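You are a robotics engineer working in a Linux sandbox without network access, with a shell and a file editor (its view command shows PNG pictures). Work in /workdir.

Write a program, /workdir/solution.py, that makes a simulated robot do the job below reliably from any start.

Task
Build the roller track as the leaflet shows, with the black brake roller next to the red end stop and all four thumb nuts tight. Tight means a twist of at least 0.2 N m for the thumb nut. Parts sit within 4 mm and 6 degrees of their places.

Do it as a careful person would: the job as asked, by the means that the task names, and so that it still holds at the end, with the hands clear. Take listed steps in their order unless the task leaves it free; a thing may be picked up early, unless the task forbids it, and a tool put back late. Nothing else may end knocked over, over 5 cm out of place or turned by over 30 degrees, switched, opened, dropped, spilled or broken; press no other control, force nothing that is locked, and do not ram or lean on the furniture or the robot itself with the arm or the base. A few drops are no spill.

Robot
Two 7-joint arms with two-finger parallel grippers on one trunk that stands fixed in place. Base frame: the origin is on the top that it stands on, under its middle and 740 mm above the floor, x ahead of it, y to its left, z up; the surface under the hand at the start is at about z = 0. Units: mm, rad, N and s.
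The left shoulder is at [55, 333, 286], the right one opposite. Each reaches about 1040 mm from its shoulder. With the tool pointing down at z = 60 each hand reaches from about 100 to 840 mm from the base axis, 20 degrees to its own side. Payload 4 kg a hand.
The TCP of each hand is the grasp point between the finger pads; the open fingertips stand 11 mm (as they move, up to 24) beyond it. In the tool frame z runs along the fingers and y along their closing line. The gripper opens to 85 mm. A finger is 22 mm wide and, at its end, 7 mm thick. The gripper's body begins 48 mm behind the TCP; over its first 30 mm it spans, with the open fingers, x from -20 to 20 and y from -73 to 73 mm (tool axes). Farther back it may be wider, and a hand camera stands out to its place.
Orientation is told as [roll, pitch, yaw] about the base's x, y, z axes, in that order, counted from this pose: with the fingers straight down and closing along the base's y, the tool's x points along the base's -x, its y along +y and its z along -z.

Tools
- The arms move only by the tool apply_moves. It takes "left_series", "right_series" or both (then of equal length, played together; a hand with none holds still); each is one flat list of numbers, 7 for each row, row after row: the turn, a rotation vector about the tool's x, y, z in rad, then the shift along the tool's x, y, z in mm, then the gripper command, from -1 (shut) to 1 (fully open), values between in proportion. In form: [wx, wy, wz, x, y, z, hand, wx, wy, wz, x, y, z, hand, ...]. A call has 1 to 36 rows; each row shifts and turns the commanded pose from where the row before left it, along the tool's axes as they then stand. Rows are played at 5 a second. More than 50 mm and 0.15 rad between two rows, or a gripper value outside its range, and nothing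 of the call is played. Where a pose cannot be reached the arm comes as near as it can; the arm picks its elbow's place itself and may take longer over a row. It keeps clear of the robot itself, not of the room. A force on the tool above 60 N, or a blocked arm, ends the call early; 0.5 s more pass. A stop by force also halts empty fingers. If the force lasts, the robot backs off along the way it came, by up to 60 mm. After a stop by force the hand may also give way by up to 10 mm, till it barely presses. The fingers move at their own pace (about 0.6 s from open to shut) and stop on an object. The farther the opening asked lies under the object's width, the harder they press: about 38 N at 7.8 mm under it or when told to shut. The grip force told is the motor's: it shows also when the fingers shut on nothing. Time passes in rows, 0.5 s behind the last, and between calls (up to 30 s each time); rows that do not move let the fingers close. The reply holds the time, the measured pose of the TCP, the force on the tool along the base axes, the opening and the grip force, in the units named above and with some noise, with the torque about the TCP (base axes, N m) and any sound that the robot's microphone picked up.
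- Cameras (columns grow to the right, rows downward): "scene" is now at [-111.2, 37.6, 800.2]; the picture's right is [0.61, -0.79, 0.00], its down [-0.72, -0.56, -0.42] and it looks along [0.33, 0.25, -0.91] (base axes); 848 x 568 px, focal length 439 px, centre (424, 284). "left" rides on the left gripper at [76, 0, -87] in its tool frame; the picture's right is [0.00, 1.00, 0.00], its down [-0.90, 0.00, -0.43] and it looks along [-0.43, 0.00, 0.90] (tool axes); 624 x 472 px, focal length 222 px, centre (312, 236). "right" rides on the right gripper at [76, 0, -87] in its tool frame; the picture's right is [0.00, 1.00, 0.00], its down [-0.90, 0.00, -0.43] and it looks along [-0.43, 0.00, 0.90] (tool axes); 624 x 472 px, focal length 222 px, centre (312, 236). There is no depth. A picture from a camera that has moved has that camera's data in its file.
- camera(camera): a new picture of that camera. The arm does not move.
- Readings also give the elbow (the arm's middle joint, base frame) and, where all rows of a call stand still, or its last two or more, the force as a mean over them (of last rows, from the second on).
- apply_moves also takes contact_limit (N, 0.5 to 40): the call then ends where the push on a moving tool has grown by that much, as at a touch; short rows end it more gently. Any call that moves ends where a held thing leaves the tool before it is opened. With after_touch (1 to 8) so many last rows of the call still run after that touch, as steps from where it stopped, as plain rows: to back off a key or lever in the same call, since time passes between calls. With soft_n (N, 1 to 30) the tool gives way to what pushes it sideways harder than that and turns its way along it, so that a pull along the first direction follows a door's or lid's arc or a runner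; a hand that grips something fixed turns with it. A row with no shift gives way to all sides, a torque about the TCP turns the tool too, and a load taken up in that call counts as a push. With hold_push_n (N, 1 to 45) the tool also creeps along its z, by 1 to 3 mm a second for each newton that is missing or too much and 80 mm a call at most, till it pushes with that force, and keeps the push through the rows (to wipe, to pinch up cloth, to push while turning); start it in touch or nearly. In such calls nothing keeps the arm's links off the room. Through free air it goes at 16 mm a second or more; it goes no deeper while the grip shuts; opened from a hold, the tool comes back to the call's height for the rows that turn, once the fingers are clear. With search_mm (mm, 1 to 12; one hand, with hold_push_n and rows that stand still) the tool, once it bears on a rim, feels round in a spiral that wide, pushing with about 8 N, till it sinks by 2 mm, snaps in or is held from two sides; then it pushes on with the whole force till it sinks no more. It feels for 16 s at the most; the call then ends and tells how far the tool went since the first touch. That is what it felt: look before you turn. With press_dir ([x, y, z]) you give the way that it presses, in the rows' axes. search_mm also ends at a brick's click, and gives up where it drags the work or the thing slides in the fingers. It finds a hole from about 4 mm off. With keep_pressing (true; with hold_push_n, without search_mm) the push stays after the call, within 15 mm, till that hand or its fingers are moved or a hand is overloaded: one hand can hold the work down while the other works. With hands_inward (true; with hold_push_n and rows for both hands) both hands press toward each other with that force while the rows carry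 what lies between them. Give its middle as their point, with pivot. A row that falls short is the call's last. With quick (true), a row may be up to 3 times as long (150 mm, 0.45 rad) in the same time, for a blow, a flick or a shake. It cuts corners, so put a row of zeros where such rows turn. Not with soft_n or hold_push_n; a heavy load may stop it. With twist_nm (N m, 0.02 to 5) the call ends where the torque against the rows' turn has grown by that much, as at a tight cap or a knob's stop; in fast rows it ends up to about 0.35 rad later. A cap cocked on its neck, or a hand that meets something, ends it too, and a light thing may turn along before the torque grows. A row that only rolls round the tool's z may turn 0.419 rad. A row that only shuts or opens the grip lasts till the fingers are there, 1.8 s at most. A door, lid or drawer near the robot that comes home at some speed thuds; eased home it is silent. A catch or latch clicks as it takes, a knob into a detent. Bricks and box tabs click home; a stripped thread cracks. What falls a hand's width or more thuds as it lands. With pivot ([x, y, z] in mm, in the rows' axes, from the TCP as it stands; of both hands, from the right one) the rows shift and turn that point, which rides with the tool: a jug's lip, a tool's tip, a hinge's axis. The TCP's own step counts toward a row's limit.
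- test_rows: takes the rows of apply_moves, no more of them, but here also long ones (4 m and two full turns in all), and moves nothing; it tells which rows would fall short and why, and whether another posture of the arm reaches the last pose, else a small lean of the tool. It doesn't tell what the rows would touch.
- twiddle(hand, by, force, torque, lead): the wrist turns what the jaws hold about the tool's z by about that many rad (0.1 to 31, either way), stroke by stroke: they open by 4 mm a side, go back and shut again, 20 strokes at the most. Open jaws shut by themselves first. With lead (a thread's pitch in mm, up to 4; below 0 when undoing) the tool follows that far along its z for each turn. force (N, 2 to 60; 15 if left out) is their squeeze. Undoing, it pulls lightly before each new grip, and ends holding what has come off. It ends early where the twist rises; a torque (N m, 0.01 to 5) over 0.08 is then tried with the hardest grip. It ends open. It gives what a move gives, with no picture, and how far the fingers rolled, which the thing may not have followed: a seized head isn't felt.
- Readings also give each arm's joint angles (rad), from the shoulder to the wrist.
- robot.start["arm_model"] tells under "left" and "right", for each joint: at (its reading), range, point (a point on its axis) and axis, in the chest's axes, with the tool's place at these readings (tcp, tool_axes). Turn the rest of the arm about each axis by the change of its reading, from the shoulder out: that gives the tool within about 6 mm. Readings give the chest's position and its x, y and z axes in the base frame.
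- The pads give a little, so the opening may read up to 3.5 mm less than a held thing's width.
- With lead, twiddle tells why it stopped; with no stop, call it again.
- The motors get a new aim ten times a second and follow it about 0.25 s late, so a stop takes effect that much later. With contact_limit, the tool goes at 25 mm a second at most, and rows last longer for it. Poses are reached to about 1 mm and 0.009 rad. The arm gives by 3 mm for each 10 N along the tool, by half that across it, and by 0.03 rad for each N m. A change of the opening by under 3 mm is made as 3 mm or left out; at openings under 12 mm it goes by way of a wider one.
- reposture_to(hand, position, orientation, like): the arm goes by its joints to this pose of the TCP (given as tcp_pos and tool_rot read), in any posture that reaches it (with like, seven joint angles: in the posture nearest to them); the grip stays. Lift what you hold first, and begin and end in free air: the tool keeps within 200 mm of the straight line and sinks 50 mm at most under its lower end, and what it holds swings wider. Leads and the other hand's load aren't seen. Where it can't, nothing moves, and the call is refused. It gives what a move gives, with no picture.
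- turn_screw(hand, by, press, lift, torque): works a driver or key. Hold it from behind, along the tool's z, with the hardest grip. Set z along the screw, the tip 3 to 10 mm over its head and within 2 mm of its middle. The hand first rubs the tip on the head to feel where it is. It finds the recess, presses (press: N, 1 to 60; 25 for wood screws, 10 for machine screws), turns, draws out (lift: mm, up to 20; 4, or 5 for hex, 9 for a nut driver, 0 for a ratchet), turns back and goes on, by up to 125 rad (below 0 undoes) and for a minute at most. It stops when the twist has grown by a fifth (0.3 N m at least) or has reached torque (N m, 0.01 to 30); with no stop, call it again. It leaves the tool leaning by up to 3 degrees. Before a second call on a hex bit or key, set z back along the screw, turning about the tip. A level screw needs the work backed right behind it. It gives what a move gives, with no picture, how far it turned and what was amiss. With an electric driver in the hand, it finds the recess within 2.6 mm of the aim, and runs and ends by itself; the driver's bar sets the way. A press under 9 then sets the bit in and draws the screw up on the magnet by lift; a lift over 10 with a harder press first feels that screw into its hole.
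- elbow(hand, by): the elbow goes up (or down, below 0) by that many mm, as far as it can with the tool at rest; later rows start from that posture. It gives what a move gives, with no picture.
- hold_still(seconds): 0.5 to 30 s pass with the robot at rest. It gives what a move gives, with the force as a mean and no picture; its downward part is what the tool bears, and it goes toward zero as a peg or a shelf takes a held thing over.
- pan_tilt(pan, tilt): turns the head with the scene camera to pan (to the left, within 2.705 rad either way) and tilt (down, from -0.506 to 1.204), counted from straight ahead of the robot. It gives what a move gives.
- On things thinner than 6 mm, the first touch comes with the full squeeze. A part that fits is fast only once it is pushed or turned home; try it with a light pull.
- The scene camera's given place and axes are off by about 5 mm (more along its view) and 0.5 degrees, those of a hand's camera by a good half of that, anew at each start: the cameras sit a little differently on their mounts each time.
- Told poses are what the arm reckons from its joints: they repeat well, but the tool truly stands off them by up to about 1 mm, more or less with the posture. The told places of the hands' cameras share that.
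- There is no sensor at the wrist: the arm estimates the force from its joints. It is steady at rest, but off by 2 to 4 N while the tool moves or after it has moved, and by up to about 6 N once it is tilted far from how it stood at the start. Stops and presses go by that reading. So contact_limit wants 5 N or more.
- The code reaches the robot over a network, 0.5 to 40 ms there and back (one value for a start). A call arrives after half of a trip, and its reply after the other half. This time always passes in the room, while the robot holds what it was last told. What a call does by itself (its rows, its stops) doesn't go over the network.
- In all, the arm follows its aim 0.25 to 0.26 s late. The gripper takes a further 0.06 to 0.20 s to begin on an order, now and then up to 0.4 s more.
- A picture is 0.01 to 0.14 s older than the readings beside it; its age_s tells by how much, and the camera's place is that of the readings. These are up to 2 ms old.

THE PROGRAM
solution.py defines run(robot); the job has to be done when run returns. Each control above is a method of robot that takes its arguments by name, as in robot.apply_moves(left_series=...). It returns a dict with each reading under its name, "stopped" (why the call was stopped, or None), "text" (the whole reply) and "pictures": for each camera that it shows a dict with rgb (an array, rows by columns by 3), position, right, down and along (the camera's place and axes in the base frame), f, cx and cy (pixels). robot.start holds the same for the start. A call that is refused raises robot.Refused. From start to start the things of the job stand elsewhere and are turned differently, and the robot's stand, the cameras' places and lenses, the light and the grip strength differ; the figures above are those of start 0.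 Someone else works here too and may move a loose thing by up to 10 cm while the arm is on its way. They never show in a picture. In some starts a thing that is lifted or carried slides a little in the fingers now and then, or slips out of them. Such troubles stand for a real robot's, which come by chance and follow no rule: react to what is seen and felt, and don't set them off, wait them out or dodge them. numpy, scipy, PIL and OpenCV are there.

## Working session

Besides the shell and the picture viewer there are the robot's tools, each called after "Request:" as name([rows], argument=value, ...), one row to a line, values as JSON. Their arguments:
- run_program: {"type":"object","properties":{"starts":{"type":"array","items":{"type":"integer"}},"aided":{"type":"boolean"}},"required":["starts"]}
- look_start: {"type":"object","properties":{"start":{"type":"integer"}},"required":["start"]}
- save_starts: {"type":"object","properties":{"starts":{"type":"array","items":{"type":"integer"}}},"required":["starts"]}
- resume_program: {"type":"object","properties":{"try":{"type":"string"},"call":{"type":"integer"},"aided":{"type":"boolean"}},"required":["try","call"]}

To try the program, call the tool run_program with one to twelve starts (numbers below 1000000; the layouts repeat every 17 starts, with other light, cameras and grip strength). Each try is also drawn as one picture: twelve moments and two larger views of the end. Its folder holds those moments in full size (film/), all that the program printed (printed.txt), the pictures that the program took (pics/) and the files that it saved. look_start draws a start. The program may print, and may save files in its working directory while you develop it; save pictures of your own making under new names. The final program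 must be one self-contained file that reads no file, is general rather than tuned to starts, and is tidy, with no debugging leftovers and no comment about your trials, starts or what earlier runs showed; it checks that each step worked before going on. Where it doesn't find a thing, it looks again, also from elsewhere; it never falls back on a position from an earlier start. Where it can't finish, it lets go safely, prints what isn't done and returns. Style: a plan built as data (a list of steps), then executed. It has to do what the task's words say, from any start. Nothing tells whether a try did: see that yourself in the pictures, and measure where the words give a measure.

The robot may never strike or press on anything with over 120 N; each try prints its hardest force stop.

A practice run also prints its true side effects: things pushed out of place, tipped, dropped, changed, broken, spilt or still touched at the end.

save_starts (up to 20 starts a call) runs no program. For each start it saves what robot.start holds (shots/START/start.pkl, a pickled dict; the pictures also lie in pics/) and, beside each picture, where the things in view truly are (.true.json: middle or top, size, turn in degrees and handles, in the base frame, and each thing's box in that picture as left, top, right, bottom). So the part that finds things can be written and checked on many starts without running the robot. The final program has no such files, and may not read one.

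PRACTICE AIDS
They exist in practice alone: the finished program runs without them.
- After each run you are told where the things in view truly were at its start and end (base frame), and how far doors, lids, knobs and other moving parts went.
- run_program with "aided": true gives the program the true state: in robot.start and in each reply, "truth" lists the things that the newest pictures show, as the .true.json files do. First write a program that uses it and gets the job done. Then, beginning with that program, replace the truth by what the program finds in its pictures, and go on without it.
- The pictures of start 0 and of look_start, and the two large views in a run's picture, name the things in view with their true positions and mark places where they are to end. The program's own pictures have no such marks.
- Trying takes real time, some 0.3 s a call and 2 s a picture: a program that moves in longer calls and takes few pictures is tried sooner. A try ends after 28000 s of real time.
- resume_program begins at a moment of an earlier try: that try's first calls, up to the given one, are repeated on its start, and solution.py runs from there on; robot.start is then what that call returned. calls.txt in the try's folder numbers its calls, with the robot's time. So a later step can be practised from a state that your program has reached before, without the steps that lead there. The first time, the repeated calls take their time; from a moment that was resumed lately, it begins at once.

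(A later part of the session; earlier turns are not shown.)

View /workdir/runs/065_start1022/film.png

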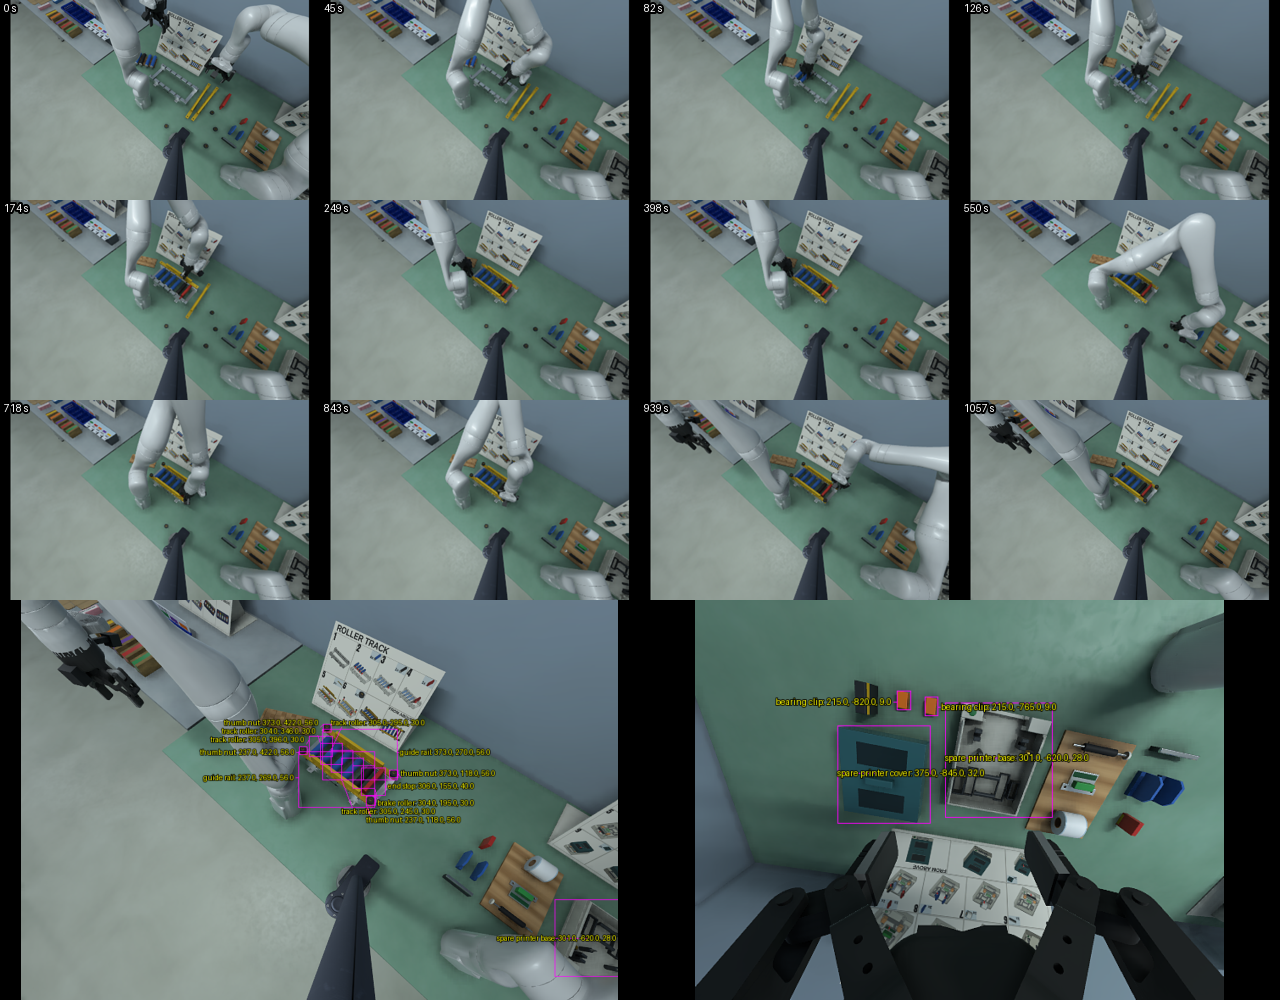

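```bash
cd /workdir && for d in runs/065_*; do echo $d; cat $d/printed.txt; done; sed -n 760,1105p solution.py
```

```text
runs/065_start1017
The track is built.
runs/065_start1018
The track is built.
runs/065_start1019
The track is built.
runs/065_start1020
The track is built.
runs/065_start1021
The track is built.
runs/065_start1022
The track is built.
runs/065_start1023
The track is built.
runs/065_start1024
The track is built.
# ---------------------------------------------------------------- arms

def between(a, b, step=40.0, angle=0.13):
    """Poses along the straight way from a to b, without a."""
    spin = turn_vector(a[:3, :3].T @ b[:3, :3])
    shift = b[:3, 3] - a[:3, 3]
    count = int(max(1, np.ceil(np.linalg.norm(shift) / step), np.ceil(np.linalg.norm(spin) / angle)))
    return [pose(a[:3, 3] + shift * k / count, a[:3, :3] @ turn(spin * k / count)) for k in range(1, count + 1)]


def row_count(a, b):
    """How many rows lead from one polar place to another; see Arm.polar."""
    radius, bearing, z, spin, roll, pitch = np.moveaxis(b - a, -1, 0)
    shift = np.sqrt(radius ** 2 + (bearing * np.maximum(a[..., 0], b[..., 0])) ** 2 + z ** 2)
    return np.maximum(shift / 45, np.sqrt((bearing + spin) ** 2 + roll ** 2 + pitch ** 2) / 0.135)


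def polar_line(a, b, density=1.0):
    return np.linspace(a, b, int(np.ceil(row_count(a, b) * density + 1e-6)) + 1)[1:]


class Arm:
    """One arm: its commanded pose, its readings and its camera."""

    def __init__(self, robot, name, readings):
        self.robot, self.name, self.readings = robot, name, readings
        self.side = 1 if name == "left" else -1
        axis = np.array([*robot.start["arm_model"][name]["point"][0][:2], 0.0])
        self.shoulder = axis + robot.start["chest position"]
        self.aim, self.opening, self.mount = self.tool, 85.0, MOUNT
        self.first_view = View(robot.start["pictures"][name], self.reading("tcp_pos"), self.width)
        self.load = None      # (part, its pose in the tool's axes)
        self.parked = False

    def reading(self, key):
        return self.readings[f"{self.name}_{key}"]

    @property
    def tool(self):
        rotation = Rotation.from_euler("xyz", self.reading("tool_rot")).as_matrix()
        return pose(self.reading("tcp_pos"), rotation @ TOOL_DOWN)

    @property
    def width(self):
        return self.reading("width")

    @property
    def spheres(self):
        if self.load is None:
            return hand_spheres(self.opening)
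        return loaded_spheres(*self.load)

    @property
    def is_wound_up(self):
        """Whether a joint is near its end, or the shoulder has flipped over."""
        joints = self.reading("joint angles")
        return np.abs(joints)[[0, 2, 4]].max() > 2.3 or joints[1] < -0.1

    def holds(self, part):
        return abs(self.width - part.held_width) < 3.5 and self.reading("finger_force") > 8

    def series(self, poses, start, openings=None):
        rows = []
        for goal, opening in zip(poses, openings or [self.opening] * len(poses)):
            step = inverse(start) @ goal
            rows += [*turn_vector(step[:3, :3]), *step[:3, 3], np.clip(opening / 42.5 - 1, -1, 1)]
            start = goal
        return {f"{self.name}_series": [float(value) for value in rows]}

    def play(self, poses, openings=None, **options):
        """Pass through the poses, one a row. Returns why the arm stopped early, if it did."""
        for first in range(0, len(poses), 36):
            rows = slice(first, first + 36)
            series = self.series(poses[rows], self.aim, openings and openings[rows])
            self.readings.update(self.robot.apply_moves(**series, **options))
            self.aim, last = self.tool, poses[rows][-1]
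            if self.readings["stopped"]:
                return self.readings["stopped"]
            if "out of reach" in self.readings["text"]:
                if np.linalg.norm((self.aim - last)[:3, 3]) > 15 or angle_between(self.aim, last) > 0.1:
                    return "out of reach"
            elif "hold_push_n" not in options:
                self.aim = last
        return None

    def follow(self, poses):
        """Move through free air."""
        stopped = self.play(poses)
        if stopped:
            raise Trouble(stopped)

    def line(self, goal, step=30.0):
        self.follow(between(self.aim, goal, step))

    def ease(self, goal):
        """Move gently, until the hand meets something."""
        return self.play(between(self.aim, goal, 5.0), contact_limit=12)

    def lower(self, z):
        return self.ease(raised(self.aim, z - self.tool[2, 3]))

    def is_caught(self):
        """Pull the load up gently, to feel whether something holds it."""
        return bool(self.ease(raised(self.aim, 12)))

    def sink(self, z):
        """Lower the load to a height. Returns whether it met a rim; then it presses and feels round for the way in."""
        self.lower(z - 2)
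        met_rim = self.tool[2, 3] > z + 3
        for search in ({}, {"search_mm": 4}):
            if self.tool[2, 3] > z + 3 and self.holds(self.load[0]):
                self.press([self.aim] * 4, **search)
        return met_rim

    def press(self, poses, **options):
        self.play(poses, hold_push_n=8, press_dir=(-self.aim[2, :3]).tolist(), **options)

    def jiggle(self):
        """Press a long load down and sway it a little, so that neither end stays hung up."""
        sways = [(0, 0), (2, 0), (0, 0.012), (-2, 0), (0, -0.012), (0, 0)]
        self.press([self.aim @ flat_pose(0, shift, 0, yaw) for shift, yaw in sways for _ in range(2)])

    def reach_down(self, z):
        """Lower the open fingers to a height. Where they wedge beside a neighbour, they spread to make room."""
        for _ in range(3):
            self.lower(z)
            if self.tool[2, 3] < z + 3:
                return
            self.play([self.aim] * 2, [self.opening + 6, self.opening])
        raise Trouble("the fingers came down on something")

    def grip(self, opening):
        self.opening = opening
        self.play([self.aim])

    def settle(self, goal, near, points=((-20, 0, 20), (20, 0, 20))):
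        """Go to a pose in free air until points that ride on the tool are near enough in plan."""
        self.line(goal)
        for attempt in range(7):
            off = np.linalg.norm((apply(self.tool, points) - apply(goal, points))[:, :2], axis=1).max()
            if off < near * (1 + attempt / 6):
                return
            target = self.aim @ inverse(self.tool) @ goal    # the joints only answer to steps of some size
            self.follow(between(self.aim, target @ nudge([0, 0, -3, 0.015, 0.015, 0.025])) + [target] * 2)
        if off > 3:
            raise Trouble("the hand did not come to its place")

    def look(self):
        picture = self.robot.camera(camera=self.name)["pictures"][self.name]
        return View(picture, self.reading("tcp_pos"), self.width, self.mount)

    def sees(self, tools, points):
        """For each tool pose, the share of the points that the hand's camera would show."""
        view = self.first_view
        local = ride(np.linalg.inv(tools @ self.mount), points)
        return view.sample(view.free, view.project(local, np.eye(4))).mean(1)

    # Around its shoulder the hand is placed by radius, bearing, height, yaw from the bearing, and two tilts.
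    def polar(self, tools):
        x, y = (tools[:, :2, 3] - self.shoulder[:2]).T
        bearing, yaw = np.arctan2(y, x), tool_yaw(tools)
        tilt = turn_vector(Rotation.from_rotvec(np.outer(-yaw, UP)).as_matrix() @ tools[:, :3, :3] @ TOOL_DOWN)
        return np.column_stack([np.hypot(x, y), bearing, tools[:, 2, 3], (yaw - bearing) % (2 * np.pi), tilt[:, :2]])

    def polar_now(self):
        place = self.polar(self.aim[None])[0]
        by_wrist = np.pi - self.side * self.reading("joint angles")[6]
        place[3] = by_wrist + wrap(place[3] - by_wrist)
        return place

    def from_polar(self, places):
        radius, bearing, z, spin, roll, pitch = np.asarray(places, float).T
        rotation = Rotation.from_rotvec(np.outer(bearing + spin, UP)) \
            * Rotation.from_rotvec(np.column_stack([roll, pitch, 0 * z]))
        tools = np.tile(np.eye(4), (len(z), 1, 1))
        tools[:, :3, :3] = rotation.as_matrix() @ TOOL_DOWN
        tools[:, :2, 3] = self.shoulder[:2] + np.column_stack([np.cos(bearing), np.sin(bearing)]) * radius[:, None]
        tools[:, 2, 3] = z
        return tools

    def unwind(self):
        """Bring the joints back to their usual posture, high over the table."""
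        self.play(between(self.aim, raised(self.aim, max(0, 380 - self.aim[2, 3]))))
        bearing = self.polar_now()[1]
        tool = self.from_polar([[380, bearing, 400, np.pi, 0, 0]])[0]
        self.readings.update(self.robot.reposture_to(
            hand=self.name, position=tool[:3, 3].tolist(), orientation=[0.0, 0.0, float(tool_yaw(tool))],
            like=[float(-self.side * bearing), 0.3, 0.0, 1.3, 0.0, 1.5, 0.0]))
        self.aim = self.tool

    def leeway(self, tools):
        """How far each pose lies within the arm's range: one or more is comfortable, below zero is out."""
        wrist = tools[:, :3, 3] - WRIST * tools[:, :3, 2] - self.shoulder
        to_other_arm = np.hypot(wrist[:, 0], wrist[:, 1] + 2 * self.shoulder[1])
        reach, bearing = np.linalg.norm(wrist, axis=1), np.arctan2(wrist[:, 1], wrist[:, 0])
        spin = (tool_yaw(tools) - bearing) % (2 * np.pi)
        upright = np.arctan2(np.hypot(*wrist[:, :2].T), wrist[:, 2]) - np.arccos(np.minimum(
            (UPPER_ARM ** 2 + reach ** 2 - FOREARM ** 2) / (2 * UPPER_ARM * reach), 1))
        return np.min([np.maximum(upright / 0.2, 0.1), (reach - 256) / 60, (724 - reach) / 60,
                       (np.hypot(*wrist[:, :2].T) - 160) / 60, (to_other_arm - 175) / 70,
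                       (np.pi - 0.2 - np.abs(spin - np.pi)) / 0.6, (2.7 - np.abs(bearing)) / 0.3], 0)

    def can_pass(self, poses, later=False):
        """Ask the robot whether the hand can go through these poses; later, the other arm will be elsewhere."""
        places = np.vstack([self.polar_now(), self.polar(np.array(poses))])
        way = np.vstack([polar_line(a, b, 0.3) for a, b in zip(places, places[1:])])[:36]
        try:
            text = self.robot.test_rows(**self.series(self.from_polar(way), self.aim))["text"]
        except self.robot.Refused:
            return True
        return "fall short" not in text or later and "the other arm" in text


class Wrench:
    """A hand that turns a nut clockwise, stroke by stroke, within a range of yaws."""

    def __init__(self, arm, centre, lean, low, high):
        self.arm, self.centre, self.lean = arm, centre, lean
        self.low, self.span, self.middle = low, high - low, (low + high) / 2
        self.yaw = np.clip(self.middle + wrap(tool_yaw(arm.aim) - self.middle), low, high)

    def tool(self, yaw):
        return flat_pose(*self.centre, yaw) @ NUT.grip(0, self.lean)

    def roll(self, start, end, fast=True):
        step = 0.4 if fast and not self.lean else 0.14
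        return [self.tool(yaw) for yaw in np.linspace(start, end, int(abs(end - start) / step) + 2)]

    def put_on(self, nut):
        self.centre = np.array([*nut[:2, 3], self.centre[2]])
        self.arm.settle(raised(self.tool(self.yaw), 24), 1.0)
        self.arm.reach_down(self.tool(self.yaw)[2, 3])
        self.arm.aim = self.arm.tool

    def take_hold(self, angle):
        """Open, turn back far enough for a stroke of up to that angle, and shut. Returns where the stroke ends."""
        arm, angle = self.arm, min(angle, self.span)
        start = self.yaw if self.yaw - self.low > min(angle, 1.5) else self.middle + angle / 2
        back = self.roll(self.yaw, start)
        arm.opening = NUT.opening
        arm.follow([arm.aim] + between(arm.aim, back[0]) + back[1:])
        if apart(arm.tool, back[-1]) > 6:
            raise Trouble("the fingers caught on something")
        arm.aim = arm.tool    # letting go shifts the hand a little, so each grip starts from the measured pose
        onto = between(arm.aim, back[-1])
        stopped = arm.play(onto + onto[-1:], [NUT.opening] * len(onto) + [0])
        if stopped or not arm.holds(NUT):
            raise Trouble(stopped or "the fingers did not get the nut")
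        arm.opening, self.yaw = 0, start
        return max(self.low, start - angle)

    def turn(self, angle):
        """One stroke of up to that angle. Returns how far the fingers went."""
        end = self.take_hold(angle)
        self.arm.follow(self.roll(self.yaw, end)[1:])
        angle, self.yaw = self.yaw - end, end
        return angle

    def meets_resistance(self):
        """Whether the nut resists with nearly all the twist that the pads can give. The wrist errs, so strokes vote."""
        stops = misses = 0
        while stops < 3 and misses < 2:
            end = self.take_hold(1.2)
            twist = max(0.2, 0.05 + 0.009 * self.arm.reading("finger_force"))
            stopped = self.arm.play(self.roll(self.yaw, end, fast=False)[1:], twist_nm=twist)
            if stopped and "torque grew" not in stopped:
                raise Trouble(stopped)
            self.yaw = end + wrap(tool_yaw(self.arm.tool) - end)
            stops, misses = stops + bool(stopped), misses + (not stopped)
        return misses < 2


# ---------------------------------------------------------------- ways and grips

def loaded_spheres(part, hold):
    load = np.column_stack([apply(hold, part.spheres[:, :3]), part.spheres[:, 3]])
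    return np.vstack([hand_spheres(part.held_width), load])


def effort(arm, room, tools, spheres):
    """Cost of each pose: zero where it is easy, infinite where it is out of reach or touches something tall."""
    leeway, gap = arm.leeway(tools), room.clearance(tools, spheres)
    gap[(ride(tools, BODY[:, :3])[..., 2] - BODY[:, 3]).min(1) < 12] = 0    # it would come too near the table
    cost = ramp(leeway, 1, 0) ** 2 + 2 * ramp(gap, 40, 0) ** 2
    return np.where((leeway > 0) & (gap > 4), cost, np.inf)


def over_frame(arm, frame, places):
    """For each pair of polar places, the share of the way between them that leads over the frame or close by it."""
    over = 0.0
    for share in np.linspace(0.05, 0.95, 10):
        radius, bearing = np.moveaxis(places[:, None, :2] * (1 - share) + places[:, :2] * share, -1, 0)
        points = arm.shoulder + radius[..., None] * np.stack([np.cos(bearing), np.sin(bearing), 0 * bearing], -1)
        x, y, _ = np.moveaxis(np.abs(apply(inverse(frame), points)), -1, 0)
        over += ramp(outside(x - BAR_END, y - BAR_Y - 10), 70, 10) / 10
    return over


def route(arm, room, frame, start, goal):
    """Poses along a short, low way between two polar places that keeps clear of everything tall.

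    A nut goes round the frame where it can: it would be hard to get out from between the rollers."""
    with_nut = arm.load is not None and arm.load[0] is NUT
    ends, spheres = np.array([start, goal]), arm.spheres
    gaps, leeway = room.clearance(arm.from_polar(ends), spheres), arm.leeway(arm.from_polar(ends)).min()

    def allowed(places, margin):
        tools = arm.from_polar(places)
        needed = np.minimum((gaps + 6 * row_count(places[:, None], ends)).min(1), margin) - 2
        return (room.clearance(tools, spheres) > needed) & (arm.leeway(tools) > min(leeway, 0) - 0.05)

    random = np.random.default_rng(0)
    for count, margin in ((400, 30), (800, 30), (400, 12)) if with_nut else ((0, 30), (80, 30), (400, 30), (400, 12)):
        shares = random.random((count, 6))
        shares[::4] = shares[::4, :1].round()    # some stay by an end, to lead out of a tight spot
        vias = start + shares * (goal - start) + random.normal(size=(count, 6)) * [80, 0.25, 0, 0.6, 0, 0]
        vias[::3, 0] = random.uniform(165, 300, len(vias[::3]))
        vias[:, 2] += random.exponential(count / 4, count) * (random.random(count) < 0.5)
        vias = vias[(np.abs(vias[:, 3] - np.pi) < np.pi) & (vias[:, 2] < 430)]
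        nodes = np.vstack([ends, vias[allowed(vias, margin)]]) if count else ends
        extra_height = (nodes[:, None, 2] + nodes[:, 2] - ends[:, 2].sum()).clip(0)
        costs = row_count(nodes[:, None], nodes) + 1.5 + extra_height / 60
        if with_nut:
            costs += 6 * row_count(nodes[:, None], nodes) * over_frame(arm, frame, nodes) + extra_height / 3
        clear = set()
        for _ in range(4 * count + 1):
            lengths, after = dijkstra(costs, indices=1, return_predecessors=True)
            if np.isinf(lengths[0]):
                break
            legs = [(0, after[0])]
            while legs[-1][1] != 1:
                legs.append((legs[-1][1], after[legs[-1][1]]))
            for i, j in set(legs) - clear:
                if allowed(polar_line(nodes[i], nodes[j], 2), margin).all():
                    clear.add((i, j))
                else:
                    costs[i, j] = costs[j, i] = np.inf
            if clear.issuperset(legs):
                return list(arm.from_polar(np.vstack([polar_line(nodes[i], nodes[j]) for i, j in legs])))
    raise Trouble("no clear way for the arm")


# ---------------------------------------------------------------- the plan

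@dataclass(frozen=True, eq=False)
class Step:
```

```bash
cd /workdir && sed -n 1102,1520p solution.py
```

```text
# ---------------------------------------------------------------- the plan

@dataclass(frozen=True, eq=False)
class Step:
    action: str          # a method of Job
    text: str
    part: Part = None
    seat: tuple = None   # x, y, z and yaw of the part in the frame's axes


ACROSS = np.pi / 2
NUT_LOOSE, NUT_TIGHT = 62.0, 56.0    # heights of a nut's middle
PLAN = [
    Step("survey", "find the frame"),
    Step("calibrate", "measure the frame"),
    *[Step("fit", f"fit track roller {k + 1}", ROLLER, (SLOTS[k], 0, 30, ACROSS)) for k in range(4)],
    Step("fit", "fit the brake roller", BRAKE, (SLOTS[4], 0, 30, ACROSS)),
    Step("fit", "fit the end stop", STOP, (SLOTS[5], 0, 40, ACROSS)),
    *[Step("fit", f"fit guide rail {k + 1}", RAIL, (0, y, 56, 0)) for k, y in enumerate((STUD_Y, -STUD_Y))],
    *[Step(action, f"{action} thumb nut {k + 1}", NUT, (*stud, NUT_LOOSE, 0))
      for k, stud in enumerate(STUDS) for action in ("fit", "tighten")],
    Step("inspect", "check the track"),
]
ATTEMPTS = 6
CLEAR = 86.0         # fingertips and loads travel at this height or above
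STAND_OFF = flat_pose(0, 0, -70)    # of a hand from a part that the other one holds
THREAD = 2 * np.pi * (NUT_LOOSE - NUT_TIGHT)    # rad from a nut's first turn to its seat
OVERRUN = 3.0        # rad that the fingers turn beyond that; they slip once the nut is tight


@dataclass
class Piece:
    """A part as a picture shows it."""
    part: Part
    pose: np.ndarray
    quality: float

    def is_at(self, other):
        return overlap(self.part, self.pose, other)


@dataclass
class Move:
    """One way to take a part from where it lies to a goal."""
    cost: float
    arm: Arm
    part: Part
    lying: np.ndarray
    goal: np.ndarray
    grip: np.ndarray      # the tool in the part's axes
    relay: bool = False   # the goal is a spot on the table, on the way to the seat
    sweep: bool = False   # the shut fingers push the part to the goal
    taking: np.ndarray = None    # in the part's axes, the other hand's tool that takes it over at the goal


def above(tool, width):
    """The pose over a grip from which the hand looks and travels."""
    return raised(tool, max(35.0, CLEAR + finger_tip(width) - tool[2, 3]))


def lifted(part, placed):
    """The part at the height at which it is carried."""
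    return raised(placed, max(25.0, CLEAR + part.half[2] - placed[2, 3]))


def levelled(placed):
    return flat_pose(*placed[:3, 3], heading(placed))


def is_in_seat(part, placed, seat):
    """Whether both ends of the part are at those of its seat. The next wrong places lie well beyond the limits."""
    along, across, under, over = {NUT: (4, 4, 9, 9), RAIL: (4.5, 6, 15, 5)}.get(part, (4.5, 4, 6, 6))
    ends = np.outer((-1, 1), [part.half[0] * (part is not NUT), 0, 0])
    found = apply(inverse(seat) @ placed, ends)
    off = found[found[:, 0].argsort()] - ends
    return ((off > [-along, -across, -under]) & (off < [along, across, over])).all()


class Job:
    """What is known of the table, and the actions that the plan names."""

    def __init__(self, robot):
        self.robot = robot
        readings = dict(robot.start)
        self.arms = [Arm(robot, name, readings) for name in HANDS]
        self.arm = None
        self.room = Room([arm.shoulder for arm in self.arms])
        self.views = deque(maxlen=7)
        self.frame = None
        self.fitted = {}    # step: pose of its part
        self.turned = defaultdict(float)    # seat: rad that its nut has been turned
        self.upset = set()  # kinds of parts that have given trouble, and may have fallen over
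        self.attempt = 0    # at the step under way
        self.move = None    # the one under way
        self.failed = []    # moves that ended in trouble

    # ------------------------------------------------------------ getting about

    def way(self, arm, goal):
        """Poses that rise to the travelling height and lead to a goal."""
        if arm.load is None:
            rise = CLEAR + finger_tip(arm.opening) - arm.aim[2, 3]
        else:
            part, hold = arm.load
            rise = CLEAR - apply(arm.aim @ hold, np.vstack(part.body))[:, 2].min()
        start = arm.polar_now()
        poses = between(arm.aim, raised(arm.aim, rise), 25) + [raised(arm.aim, rise)] if rise > 8 else []
        start[2] += rise * bool(poses)
        poses += route(arm, self.room, self.frame, start, arm.polar(goal[None])[0]) + [goal]
        return [tool for a, b in zip([arm.aim] + poses, poses) for tool in between(a, b, 49, 0.148)]

    def travel(self, arm, goal):
        """Go to a pose. Where the robot is in its own way, step aside, unwind the arm and go on from there."""
        arm.parked = False
        stopped = arm.play(self.way(arm, goal))
        if stopped == "out of reach":
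            steps = np.array([pose(shift) @ arm.aim for shift in rod(60, 0, 25, 2)])
            arm.ease(steps[np.minimum(arm.leeway(steps), self.room.clearance(steps, arm.spheres) / 20).argmax()])
            if arm.is_wound_up:
                arm.unwind()
            arm.follow(self.way(arm, goal))
        elif stopped:
            raise Trouble(stopped)

    def park(self, arm):
        """Put a hand aside, high up on its own side."""
        if arm.parked:
            return
        now = arm.polar_now()
        spots = [(430, bearing, 330) for bearing in (1.0, 1.4, 1.9)] + [(350, bearing, 520) for bearing in (-0.5, -0.2)]
        places = np.array([[radius, arm.side * bearing, z, np.clip(now[3] + change, 1.2, 5.1), 0, 0]
                           for radius, bearing, z in spots for change in (-1, 0, 1)])
        tools = arm.from_polar(places)
        cost = row_count(now, places) + 30 * ramp(self.room.clearance(tools, arm.spheres), 80, 0)
        cost += 100 * (places[:, 2] > 500) + 30 * ramp(np.linalg.norm((tools - self.frame)[:, :2, 3], axis=1), 600, 300)
        for index, place in enumerate(places):
            arc = np.linspace([place[0], now[1], *place[2:]], place, 12)
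            cost[index] += 1000 * (self.room.to_wall(arm.from_polar(arc)[:, :3, 3]).min() < 95)
        self.travel(arm, tools[cost.argmin()])
        if arm.is_wound_up:
            with suppress(self.robot.Refused):
                arm.unwind()
            self.travel(arm, tools[cost.argmin()])
        arm.parked = True

    def other(self, arm):
        return self.arms[arm is self.arms[0]]

    def use(self, arm):
        self.arm = arm
        self.park(self.other(arm))

    def distance_cost(self, arm, tools):
        return row_count(arm.polar_now(), arm.polar(tools)) / 50 + 0.5 * (arm is not self.arm)

    def viewpoint(self, arm, points, height, spins):
        """The best pose to see the points from, with its cost."""
        centre = points.mean(0)
        spots = flat_pose(*centre[:2], height)[None] + np.zeros((81, 1, 1))
        spots[:, :3, 3] += grid(*[np.linspace(-280, 280, 9)] * 2, [0])
        spots[:, :3, :3] = TOOL_DOWN
        places = np.array([[*place[:3], spin, 0, lean] for place in arm.polar(spots)
                           for spin in spins for lean in (-0.35, 0, 0.25)])
        tools = arm.from_polar(places)
        cost = effort(arm, self.room, tools, hand_spheres(85)) + 4 * (1 - arm.sees(tools, points))
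        distance = np.linalg.norm(ride(tools, arm.mount[None, :3, 3])[:, 0] - centre, axis=1)
        cost += distance / min(150, 1.5 * np.abs(points - centre).max() + 1)
        return cost.min(), tools[cost.argmin()]

    # ------------------------------------------------------------ looking

    def keep(self, view):
        self.room.note(view)
        self.views.appendleft(view)
        return view

    def look_from_head(self):
        return self.keep(View(self.robot.camera(camera="scene")["pictures"]["scene"]))

    def look(self, arm, in_depth=False):
        """A picture from a hand; in depth, with a second one from beside it."""
        view, here = arm.look(), arm.aim
        sides = np.array([raised(here, 15) @ flat_pose(0, shift, 0) for shift in (110, -110, 70, -70)])
        costs = effort(arm, self.room, sides, arm.spheres) + [0, 0, 1, 1]
        if in_depth and np.isfinite(costs.min()):
            with suppress(Trouble):
                arm.line(sides[costs.argmin()])
                view.beside.append(arm.look())
            arm.line(here)
        return self.keep(view)

    def look_at(self, centre, size=130, height=215):
        """Show a patch of the table to the hand that sees it best."""
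        points = centre * [1, 1, 0] + grid(*[np.linspace(-size, size, 5)] * 2, [20])
        points = points[self.room.distance(points) > 0]
        options = []
        for arm in self.arms if len(points) else []:
            cost, tool = self.viewpoint(arm, points, height, np.linspace(0.8, 5.5, 6))
            options.append((cost + self.distance_cost(arm, tool[None])[0], arm, tool))
        cost, arm, tool = min(options, key=lambda option: option[0], default=(np.inf, None, None))
        if np.isinf(cost):
            return None
        self.use(arm)
        arm.opening = 85
        with suppress(Trouble):
            self.travel(arm, tool)
        return self.look(arm)

    def pictures(self, part):
        """The latest pictures of the table, then new ones from all around.

        A nut is hard to see in the shade between the ends of the bars, so at last these are swept out."""
        yield from list(self.views)
        yield self.look_from_head()
        back = flat_pose(*self.frame[:3, 3], heading(self.room.wall))
        for x, y in ((0, -380), (0, 380), (0, 0), (-200, -300), (-200, 300), (-200, 0), (200, -380),
                     (200, 380), (0, -620), (0, 620), (170, 0)):
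            view = self.look_at(apply(back, [x, y, 0]))
            if view is not None:
                yield view
        for x, y in product((-155, 155), (-48, 0, 48)) if part is NUT else ():
            move = self.choose([Piece(UPSIDE_DOWN, self.frame @ flat_pose(x, y, 13), 0)], None)
            if move is not None:
                yield self.sweep(move)

    def built(self, kinds=(*ROLLERS, STOP, RAIL, NUT)):
        """(solids, pose) of the parts on the frame."""
        return [(step.part.body, placed) for step, placed in self.fitted.items() if step.part in kinds]

    def on_frame(self, placed, half_length=0):
        points = apply(inverse(self.frame) @ placed, grid(np.linspace(-1, 1, 7) * half_length, [0], [0]))
        return (np.abs(points[:, :2]) < [BAR_END + 12, BAR_Y + 22]).all(1).any()

    def in_pocket(self, part, placed):
        """Whether it is a nut that lies low by the ends of the bars, where the fingers have little room."""
        x, y, z = np.abs(apply(inverse(self.frame), placed[:3, 3]))
        return NUT in (part, part.upright) and 130 < x < BAR_END + 32 and y < BAR_Y - 10 and z < 30

    def find(self, part, view):
        """The loose parts of a kind that a picture shows, the surest first."""
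        kinds = [part] + [kind for kind in FALLEN if kind.upright is part and part in self.upset]
        for kind in set(kinds) - set(view.found):
            view.found[kind] = [self.measure(kind, view, guess, score)
                                for score, guess in self.search(kind, view) if score > 0.4]
        taken = view.outdated + [placed for step, placed in self.fitted.items() if step.part is part]
        found, sure = [], 0.45 if self.attempt < 3 else 0.36    # a fallen part needs more evidence
        for piece in sorted(sum((view.found[kind] for kind in kinds), []), key=lambda piece: -piece.quality):
            if piece.quality > (sure if piece.part.upright else 0.3) and not any(map(piece.is_at, taken)):
                found.append(piece)
                taken.append(piece.pose)
        return found

    def search(self, part, view):
        """Likely places of a part on the mat, within reach of the frame."""
        eye = view.camera[:3, 3]
        window = TABLE if view.tool is None else Window(*eye[:2], *[np.clip(2 * eye[2], 380, 600)] * 2)
        allowed = TABLE.values(cv2.blur(self.room.bare, (41, 41)), window.points) > 0.15
        allowed &= (self.room.distance(window.points) > 0) & window.inside(self.frame, 750, 420)
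        if NUT in (part, part.upright):
            places = search_nuts(view) + (search_fallen_nuts(view, part.levels[0]) if part.tipped else [])
            on_studs = silhouette(view, self.built([NUT]))
            places = [(score, place) for score, place in places if not view.values(on_studs, place[None, :3, 3])[0]]
        else:
            places = search_part(view, part, window, allowed)
        return [(score, place) for score, place in places
                if window.values(allowed, place[:3, 3]) and np.linalg.norm(place[:2, 3] - eye[:2]) < 2 * eye[2]]

    def measure(self, part, view, guess, score):
        """Fit a part to a likely place, in each way in which it may lie there."""
        ways = [(part.levels[0], 0.0)]
        may_slope = view.beside or part in self.upset and part is not NUT
        if view.tool is not None and self.on_frame(guess, part.half[0]):
            ways += [(level, 0.0) for level in part.levels[1:]]
            if may_slope and part.half[0] > 20:
                ways += product((part.half[2] + 22, part.levels[1] + 10), np.array([-1, 1]) * 18 / part.half[0])
        yaws = [0.0] if part.symmetry > 1 else np.arange(0, 2 * np.pi, np.pi / 4 if part.tipped else np.pi)
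        pieces = []
        for (level, tilt), yaw in product(ways, yaws):
            start = flat_pose(*view.on_level(view.project(guess[:3, 3]), level), heading(guess) + yaw) @ pitched(tilt)
            depth, roll, rock = 5 if part in ROLLERS else 0.5, 0.001, 0.001
            if level != part.levels[0]:
                depth, rock = (5, 0.08) if may_slope else (2, 0.005)
                roll, rock = (0.3, 0.3) if part.tipped else (roll, rock)
            swing = 0.4 if part.tipped else 0.06
            placed, share = fit(view, part.model, start, [10, 6, depth, roll, rock, swing], (10, 6, 3, 2))
            if (part.upright or part) in (STOP, RAIL) and share > 0.3:
                placed, share = fit(view, part.model, slid(view, part, placed, 75), [4, 2, depth, 0.001, rock, 0.01])
            share *= ramp(filling(view, part, placed), 0.55, 0.8) * (0.6 + 0.4 * score)
            pieces.append(Piece(part, placed, share * (0.92 if part.upright else 1)))
        return max(pieces, key=lambda piece: piece.quality)

    def frame_in(self, view, hidden):
        """The frame's pose as this picture shows it."""
        placed, share = fit(view, frame_model, self.frame, [1.2, 1.2, 0.6, 0.001, 0.001, 0.003], (5, 3, 2), hidden)
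        return levelled(placed) if share > 0.3 and apart(placed, self.frame) < 4 else self.frame

    def seat_in(self, view, step, hidden):
        """A step's seat as this picture shows it."""
        if step.part is not NUT:
            return self.frame_in(view, hidden + self.built()) @ flat_pose(*step.seat)
        guess = self.frame @ flat_pose(*step.seat[:2], 0)
        stud, share = fit(view, stud_model, guess, [1.2, 1.2, 0.2, 0, 0, 0], (4, 3, 2), hidden)
        return raised(stud if share > 0.4 and apart(stud, guess) < 3.5 else guess, step.seat[2])

    def seated(self, step, view):
        """The part's pose, if the picture shows it in its seat."""
        part = step.part
        hidden = self.built({RAIL: (*ROLLERS, STOP, NUT), NUT: ()}.get(part, (RAIL,)))
        if part is NUT:
            seat = raised(self.frame @ flat_pose(*step.seat), -min(self.turned[step.seat], THREAD) / (2 * np.pi))
        else:
            seat = self.seat_in(view, step, [])
        rock = 0.04 if view.beside else 0.004
        placed, share = fit(view, part.model, seat, [1, 0.7, 2, 0.001, rock, 0.003], (4, 3, 2), hidden)
        rock = rock if part in (RAIL, NUT) else 0.04
        elsewhere, other = fit(view, part.model, seat, [3, 2, 3, 0.001, rock, 0.02], hidden=hidden)
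        if other > share + (0.15 if part is RAIL else 0.05):
            placed, share = elsewhere, other
        shown = share > 0.4 and filling(view, part, placed, hidden) > 0.7
        return placed if shown and is_in_seat(part, placed, seat) else None

    def is_covered(self, step):
        """Look whether a part lies over a step's seat; no other may be brought there then."""
        seat = self.frame @ flat_pose(*step.seat)
        view = self.look_at(seat[:3, 3], 90, 170)
        return view is not None and filling(view, step.part, seat, self.built()) > 0.25

    # ------------------------------------------------------------ choosing a grip

    def gap_to_track(self, points):
        """How far points are from the frame and the parts on it; below zero within or under them."""
        blocks = FRAME_BLOCKS + [apply(inverse(self.frame) @ placed, solid)
                                 for solids, placed in self.built() for solid in solids]
        lows, highs = np.array([[block.min(0) - 99 * UP, block.max(0)] for block in blocks]).swapaxes(0, 1)
        local = apply(inverse(self.frame), points)[..., None, :]
        return outside(*np.moveaxis(np.maximum(lows - local, local - highs), -1, 0)).min(-1)

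    def crowding(self, part, lying, tools):
        """Cost of a hand that would come down on something beside the part."""
        half, tip = part.opening / 2, finger_tip(part.opening)
        pads = ride(tools, grid((-10, 0, 10), (-half - 7, -half - 3, half + 3, half + 7), [tip]))
        beside = (np.abs(apply(inverse(lying), pads))[..., :2] > np.add(part.half[:2], 6)).any(-1)
        gap = np.minimum(self.gap_to_track(ride(tools, finger_points(part.opening))).min(1),
                         (self.gap_to_track(ride(tools, BODY[:, :3])) - BODY[:, 3]).min(1))
        return (beside & ~self.room.is_bare(pads)).mean(1) + 2 * ramp(gap, 3, -2) + ramp(gap, 0, -10)

    def moves(self, part, lying, goal, turns=None):
        """All ways to take a part to a goal or to one of its turns, the best first."""
        turns = part.turns if turns is None else turns
        moves = []
        for arm, (grip, awkward) in product(self.arms, part.grips):
            empty, loaded = hand_spheres(part.opening), loaded_spheres(part, inverse(grip))
            picks, puts = lying @ part.turns @ grip, goal @ turns @ grip
            costs = []
            for tools, placed, spheres in ((picks, lying, empty), (puts, goal, loaded)):
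                high = raised(tools, lifted(part, placed)[2, 3] - placed[2, 3])
                costs.append(np.maximum(effort(arm, self.room, tools, empty), effort(arm, self.room, high, spheres)))
            costs[0] += self.distance_cost(arm, picks) + self.crowding(part, lying, picks)
            for failed in self.failed:
                change = np.abs(inverse(failed.lying @ failed.grip) @ picks - np.eye(4))
                costs[0] += 0.7 * (failed.arm is arm) * (change[:, :3] < [0.15, 0.15, 0.15, 12]).all((1, 2))
            carry = row_count(arm.polar(picks)[:, None], arm.polar(puts)) / 40
            total = costs[0][:, None] + costs[1] + carry + awkward
            i, j = np.unravel_index(total.argmin(), total.shape)
            if np.isfinite(total[i, j]):
                moves.append(Move(total[i, j], arm, part, lying @ part.turns[i], goal @ turns[j], grip))
        return sorted(moves, key=lambda move: move.cost)

    def free_spots(self, part, near, yaws):
        """Places on the bare mat where a part can be laid down, the nearest first."""
        length, width, height = part.half
        footprint = grid(np.arange(-length - 30, length + 31, 6), np.arange(-width - 28, width + 29, 6), [0])
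        centres = TABLE.points[::8, ::8].reshape(-1, 3)
        centres = centres[np.linalg.norm(centres - near * [1, 1, 0], axis=1).argsort()]
        for centre, yaw in product(centres[self.room.is_bare(centres)], yaws):
            spot = flat_pose(*centre[:2], height, yaw)
            points = apply(spot, footprint)
            beside_frame = (np.abs(apply(inverse(self.frame), points))[:, :2] > [BAR_END + 5, BAR_Y + 20]).any(1)
            if beside_frame.all() and self.room.is_bare(points).all() and self.room.distance(points).min() > 30:
                yield spot

    def relays(self, part, lying, goal):
        """Ways to a spot on the table from which the part can go on to the goal."""
        yaws = [0.0] if part is NUT else [heading(lying), heading(goal), heading(goal) + ACROSS]
        middle = np.mean([arm.shoulder for arm in self.arms], 0) + [300, 0, 0]
        moves = []
        for spot in islice(self.free_spots(part, middle, yaws), 0, 90, 3):
            there, onward = self.moves(part, lying, spot), self.moves(part, spot, goal)
            if there and onward:
                moves.append(replace(there[0], cost=there[0].cost + onward[0].cost + 1, relay=True))
        return sorted(moves, key=lambda move: move.cost)

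    def exchanges(self, part, lying, _):
        """Ways to take a fallen part to where the other hand can take it by its top."""
        moves = []
        for x, z, yaw, swing in product((270, 330, 390), (140, 200, 280), (0, np.pi), (0, -0.4, 0.4)):
            meeting = flat_pose(x, 0, z, yaw + swing) @ nudge([0, 0, 0, -np.pi / 4, 0, 0])
            for move in self.moves(part, lying, meeting):
                far_end = flat_pose(0, 0, 0, np.pi * (move.grip[0, 3] < 0))
                taking = ON_SIDE @ far_end @ part.upright.grip(part.offsets[0], 0)
                cost = sum(effort(arm, self.room, meeting @ grip @ [np.eye(4), STAND_OFF], hand_spheres(part.opening))
                           for arm, grip in ((move.arm, move.grip), (self.other(move.arm), taking))).max()
                if move.arm.side * np.cos(yaw) > 0 and np.isfinite(cost):
                    moves.append(replace(move, cost=move.cost + 5 * cost, taking=taking))
        return moves

    def tiltings(self, part, lying, spot, tilt=1.25):
        """Ways to lay a fallen nut on a spot, turned toward upright by an angle. The leaning hand needs room."""
        goal = flat_pose(*spot[:2, 3], 12 if tilt else part.levels[0], heading(spot)) @ pitched(-tilt)
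        for move in self.moves(part, lying, goal, turns=part.turns[:1]):
            overhang = self.room.overhang(move.lying @ move.grip) + self.room.overhang(goal @ move.grip)
            yield replace(move, cost=move.cost + 3 * overhang, relay=True)

    def rightings(self, part, lying, _):
        """Ways to turn a fallen nut toward upright, or to take it to where that can be done."""
        moves = []
        for spot in islice(self.free_spots(part, lying[:3, 3], [0.0]), 0, 72, 12):
            for yaw, tilt in product(np.arange(0, 2 * np.pi, np.pi / 3), (1.25, 0)):
                there, onward = list(self.tiltings(part, lying, spot @ flat_pose(0, 0, 0, yaw), tilt)), 0.0
```

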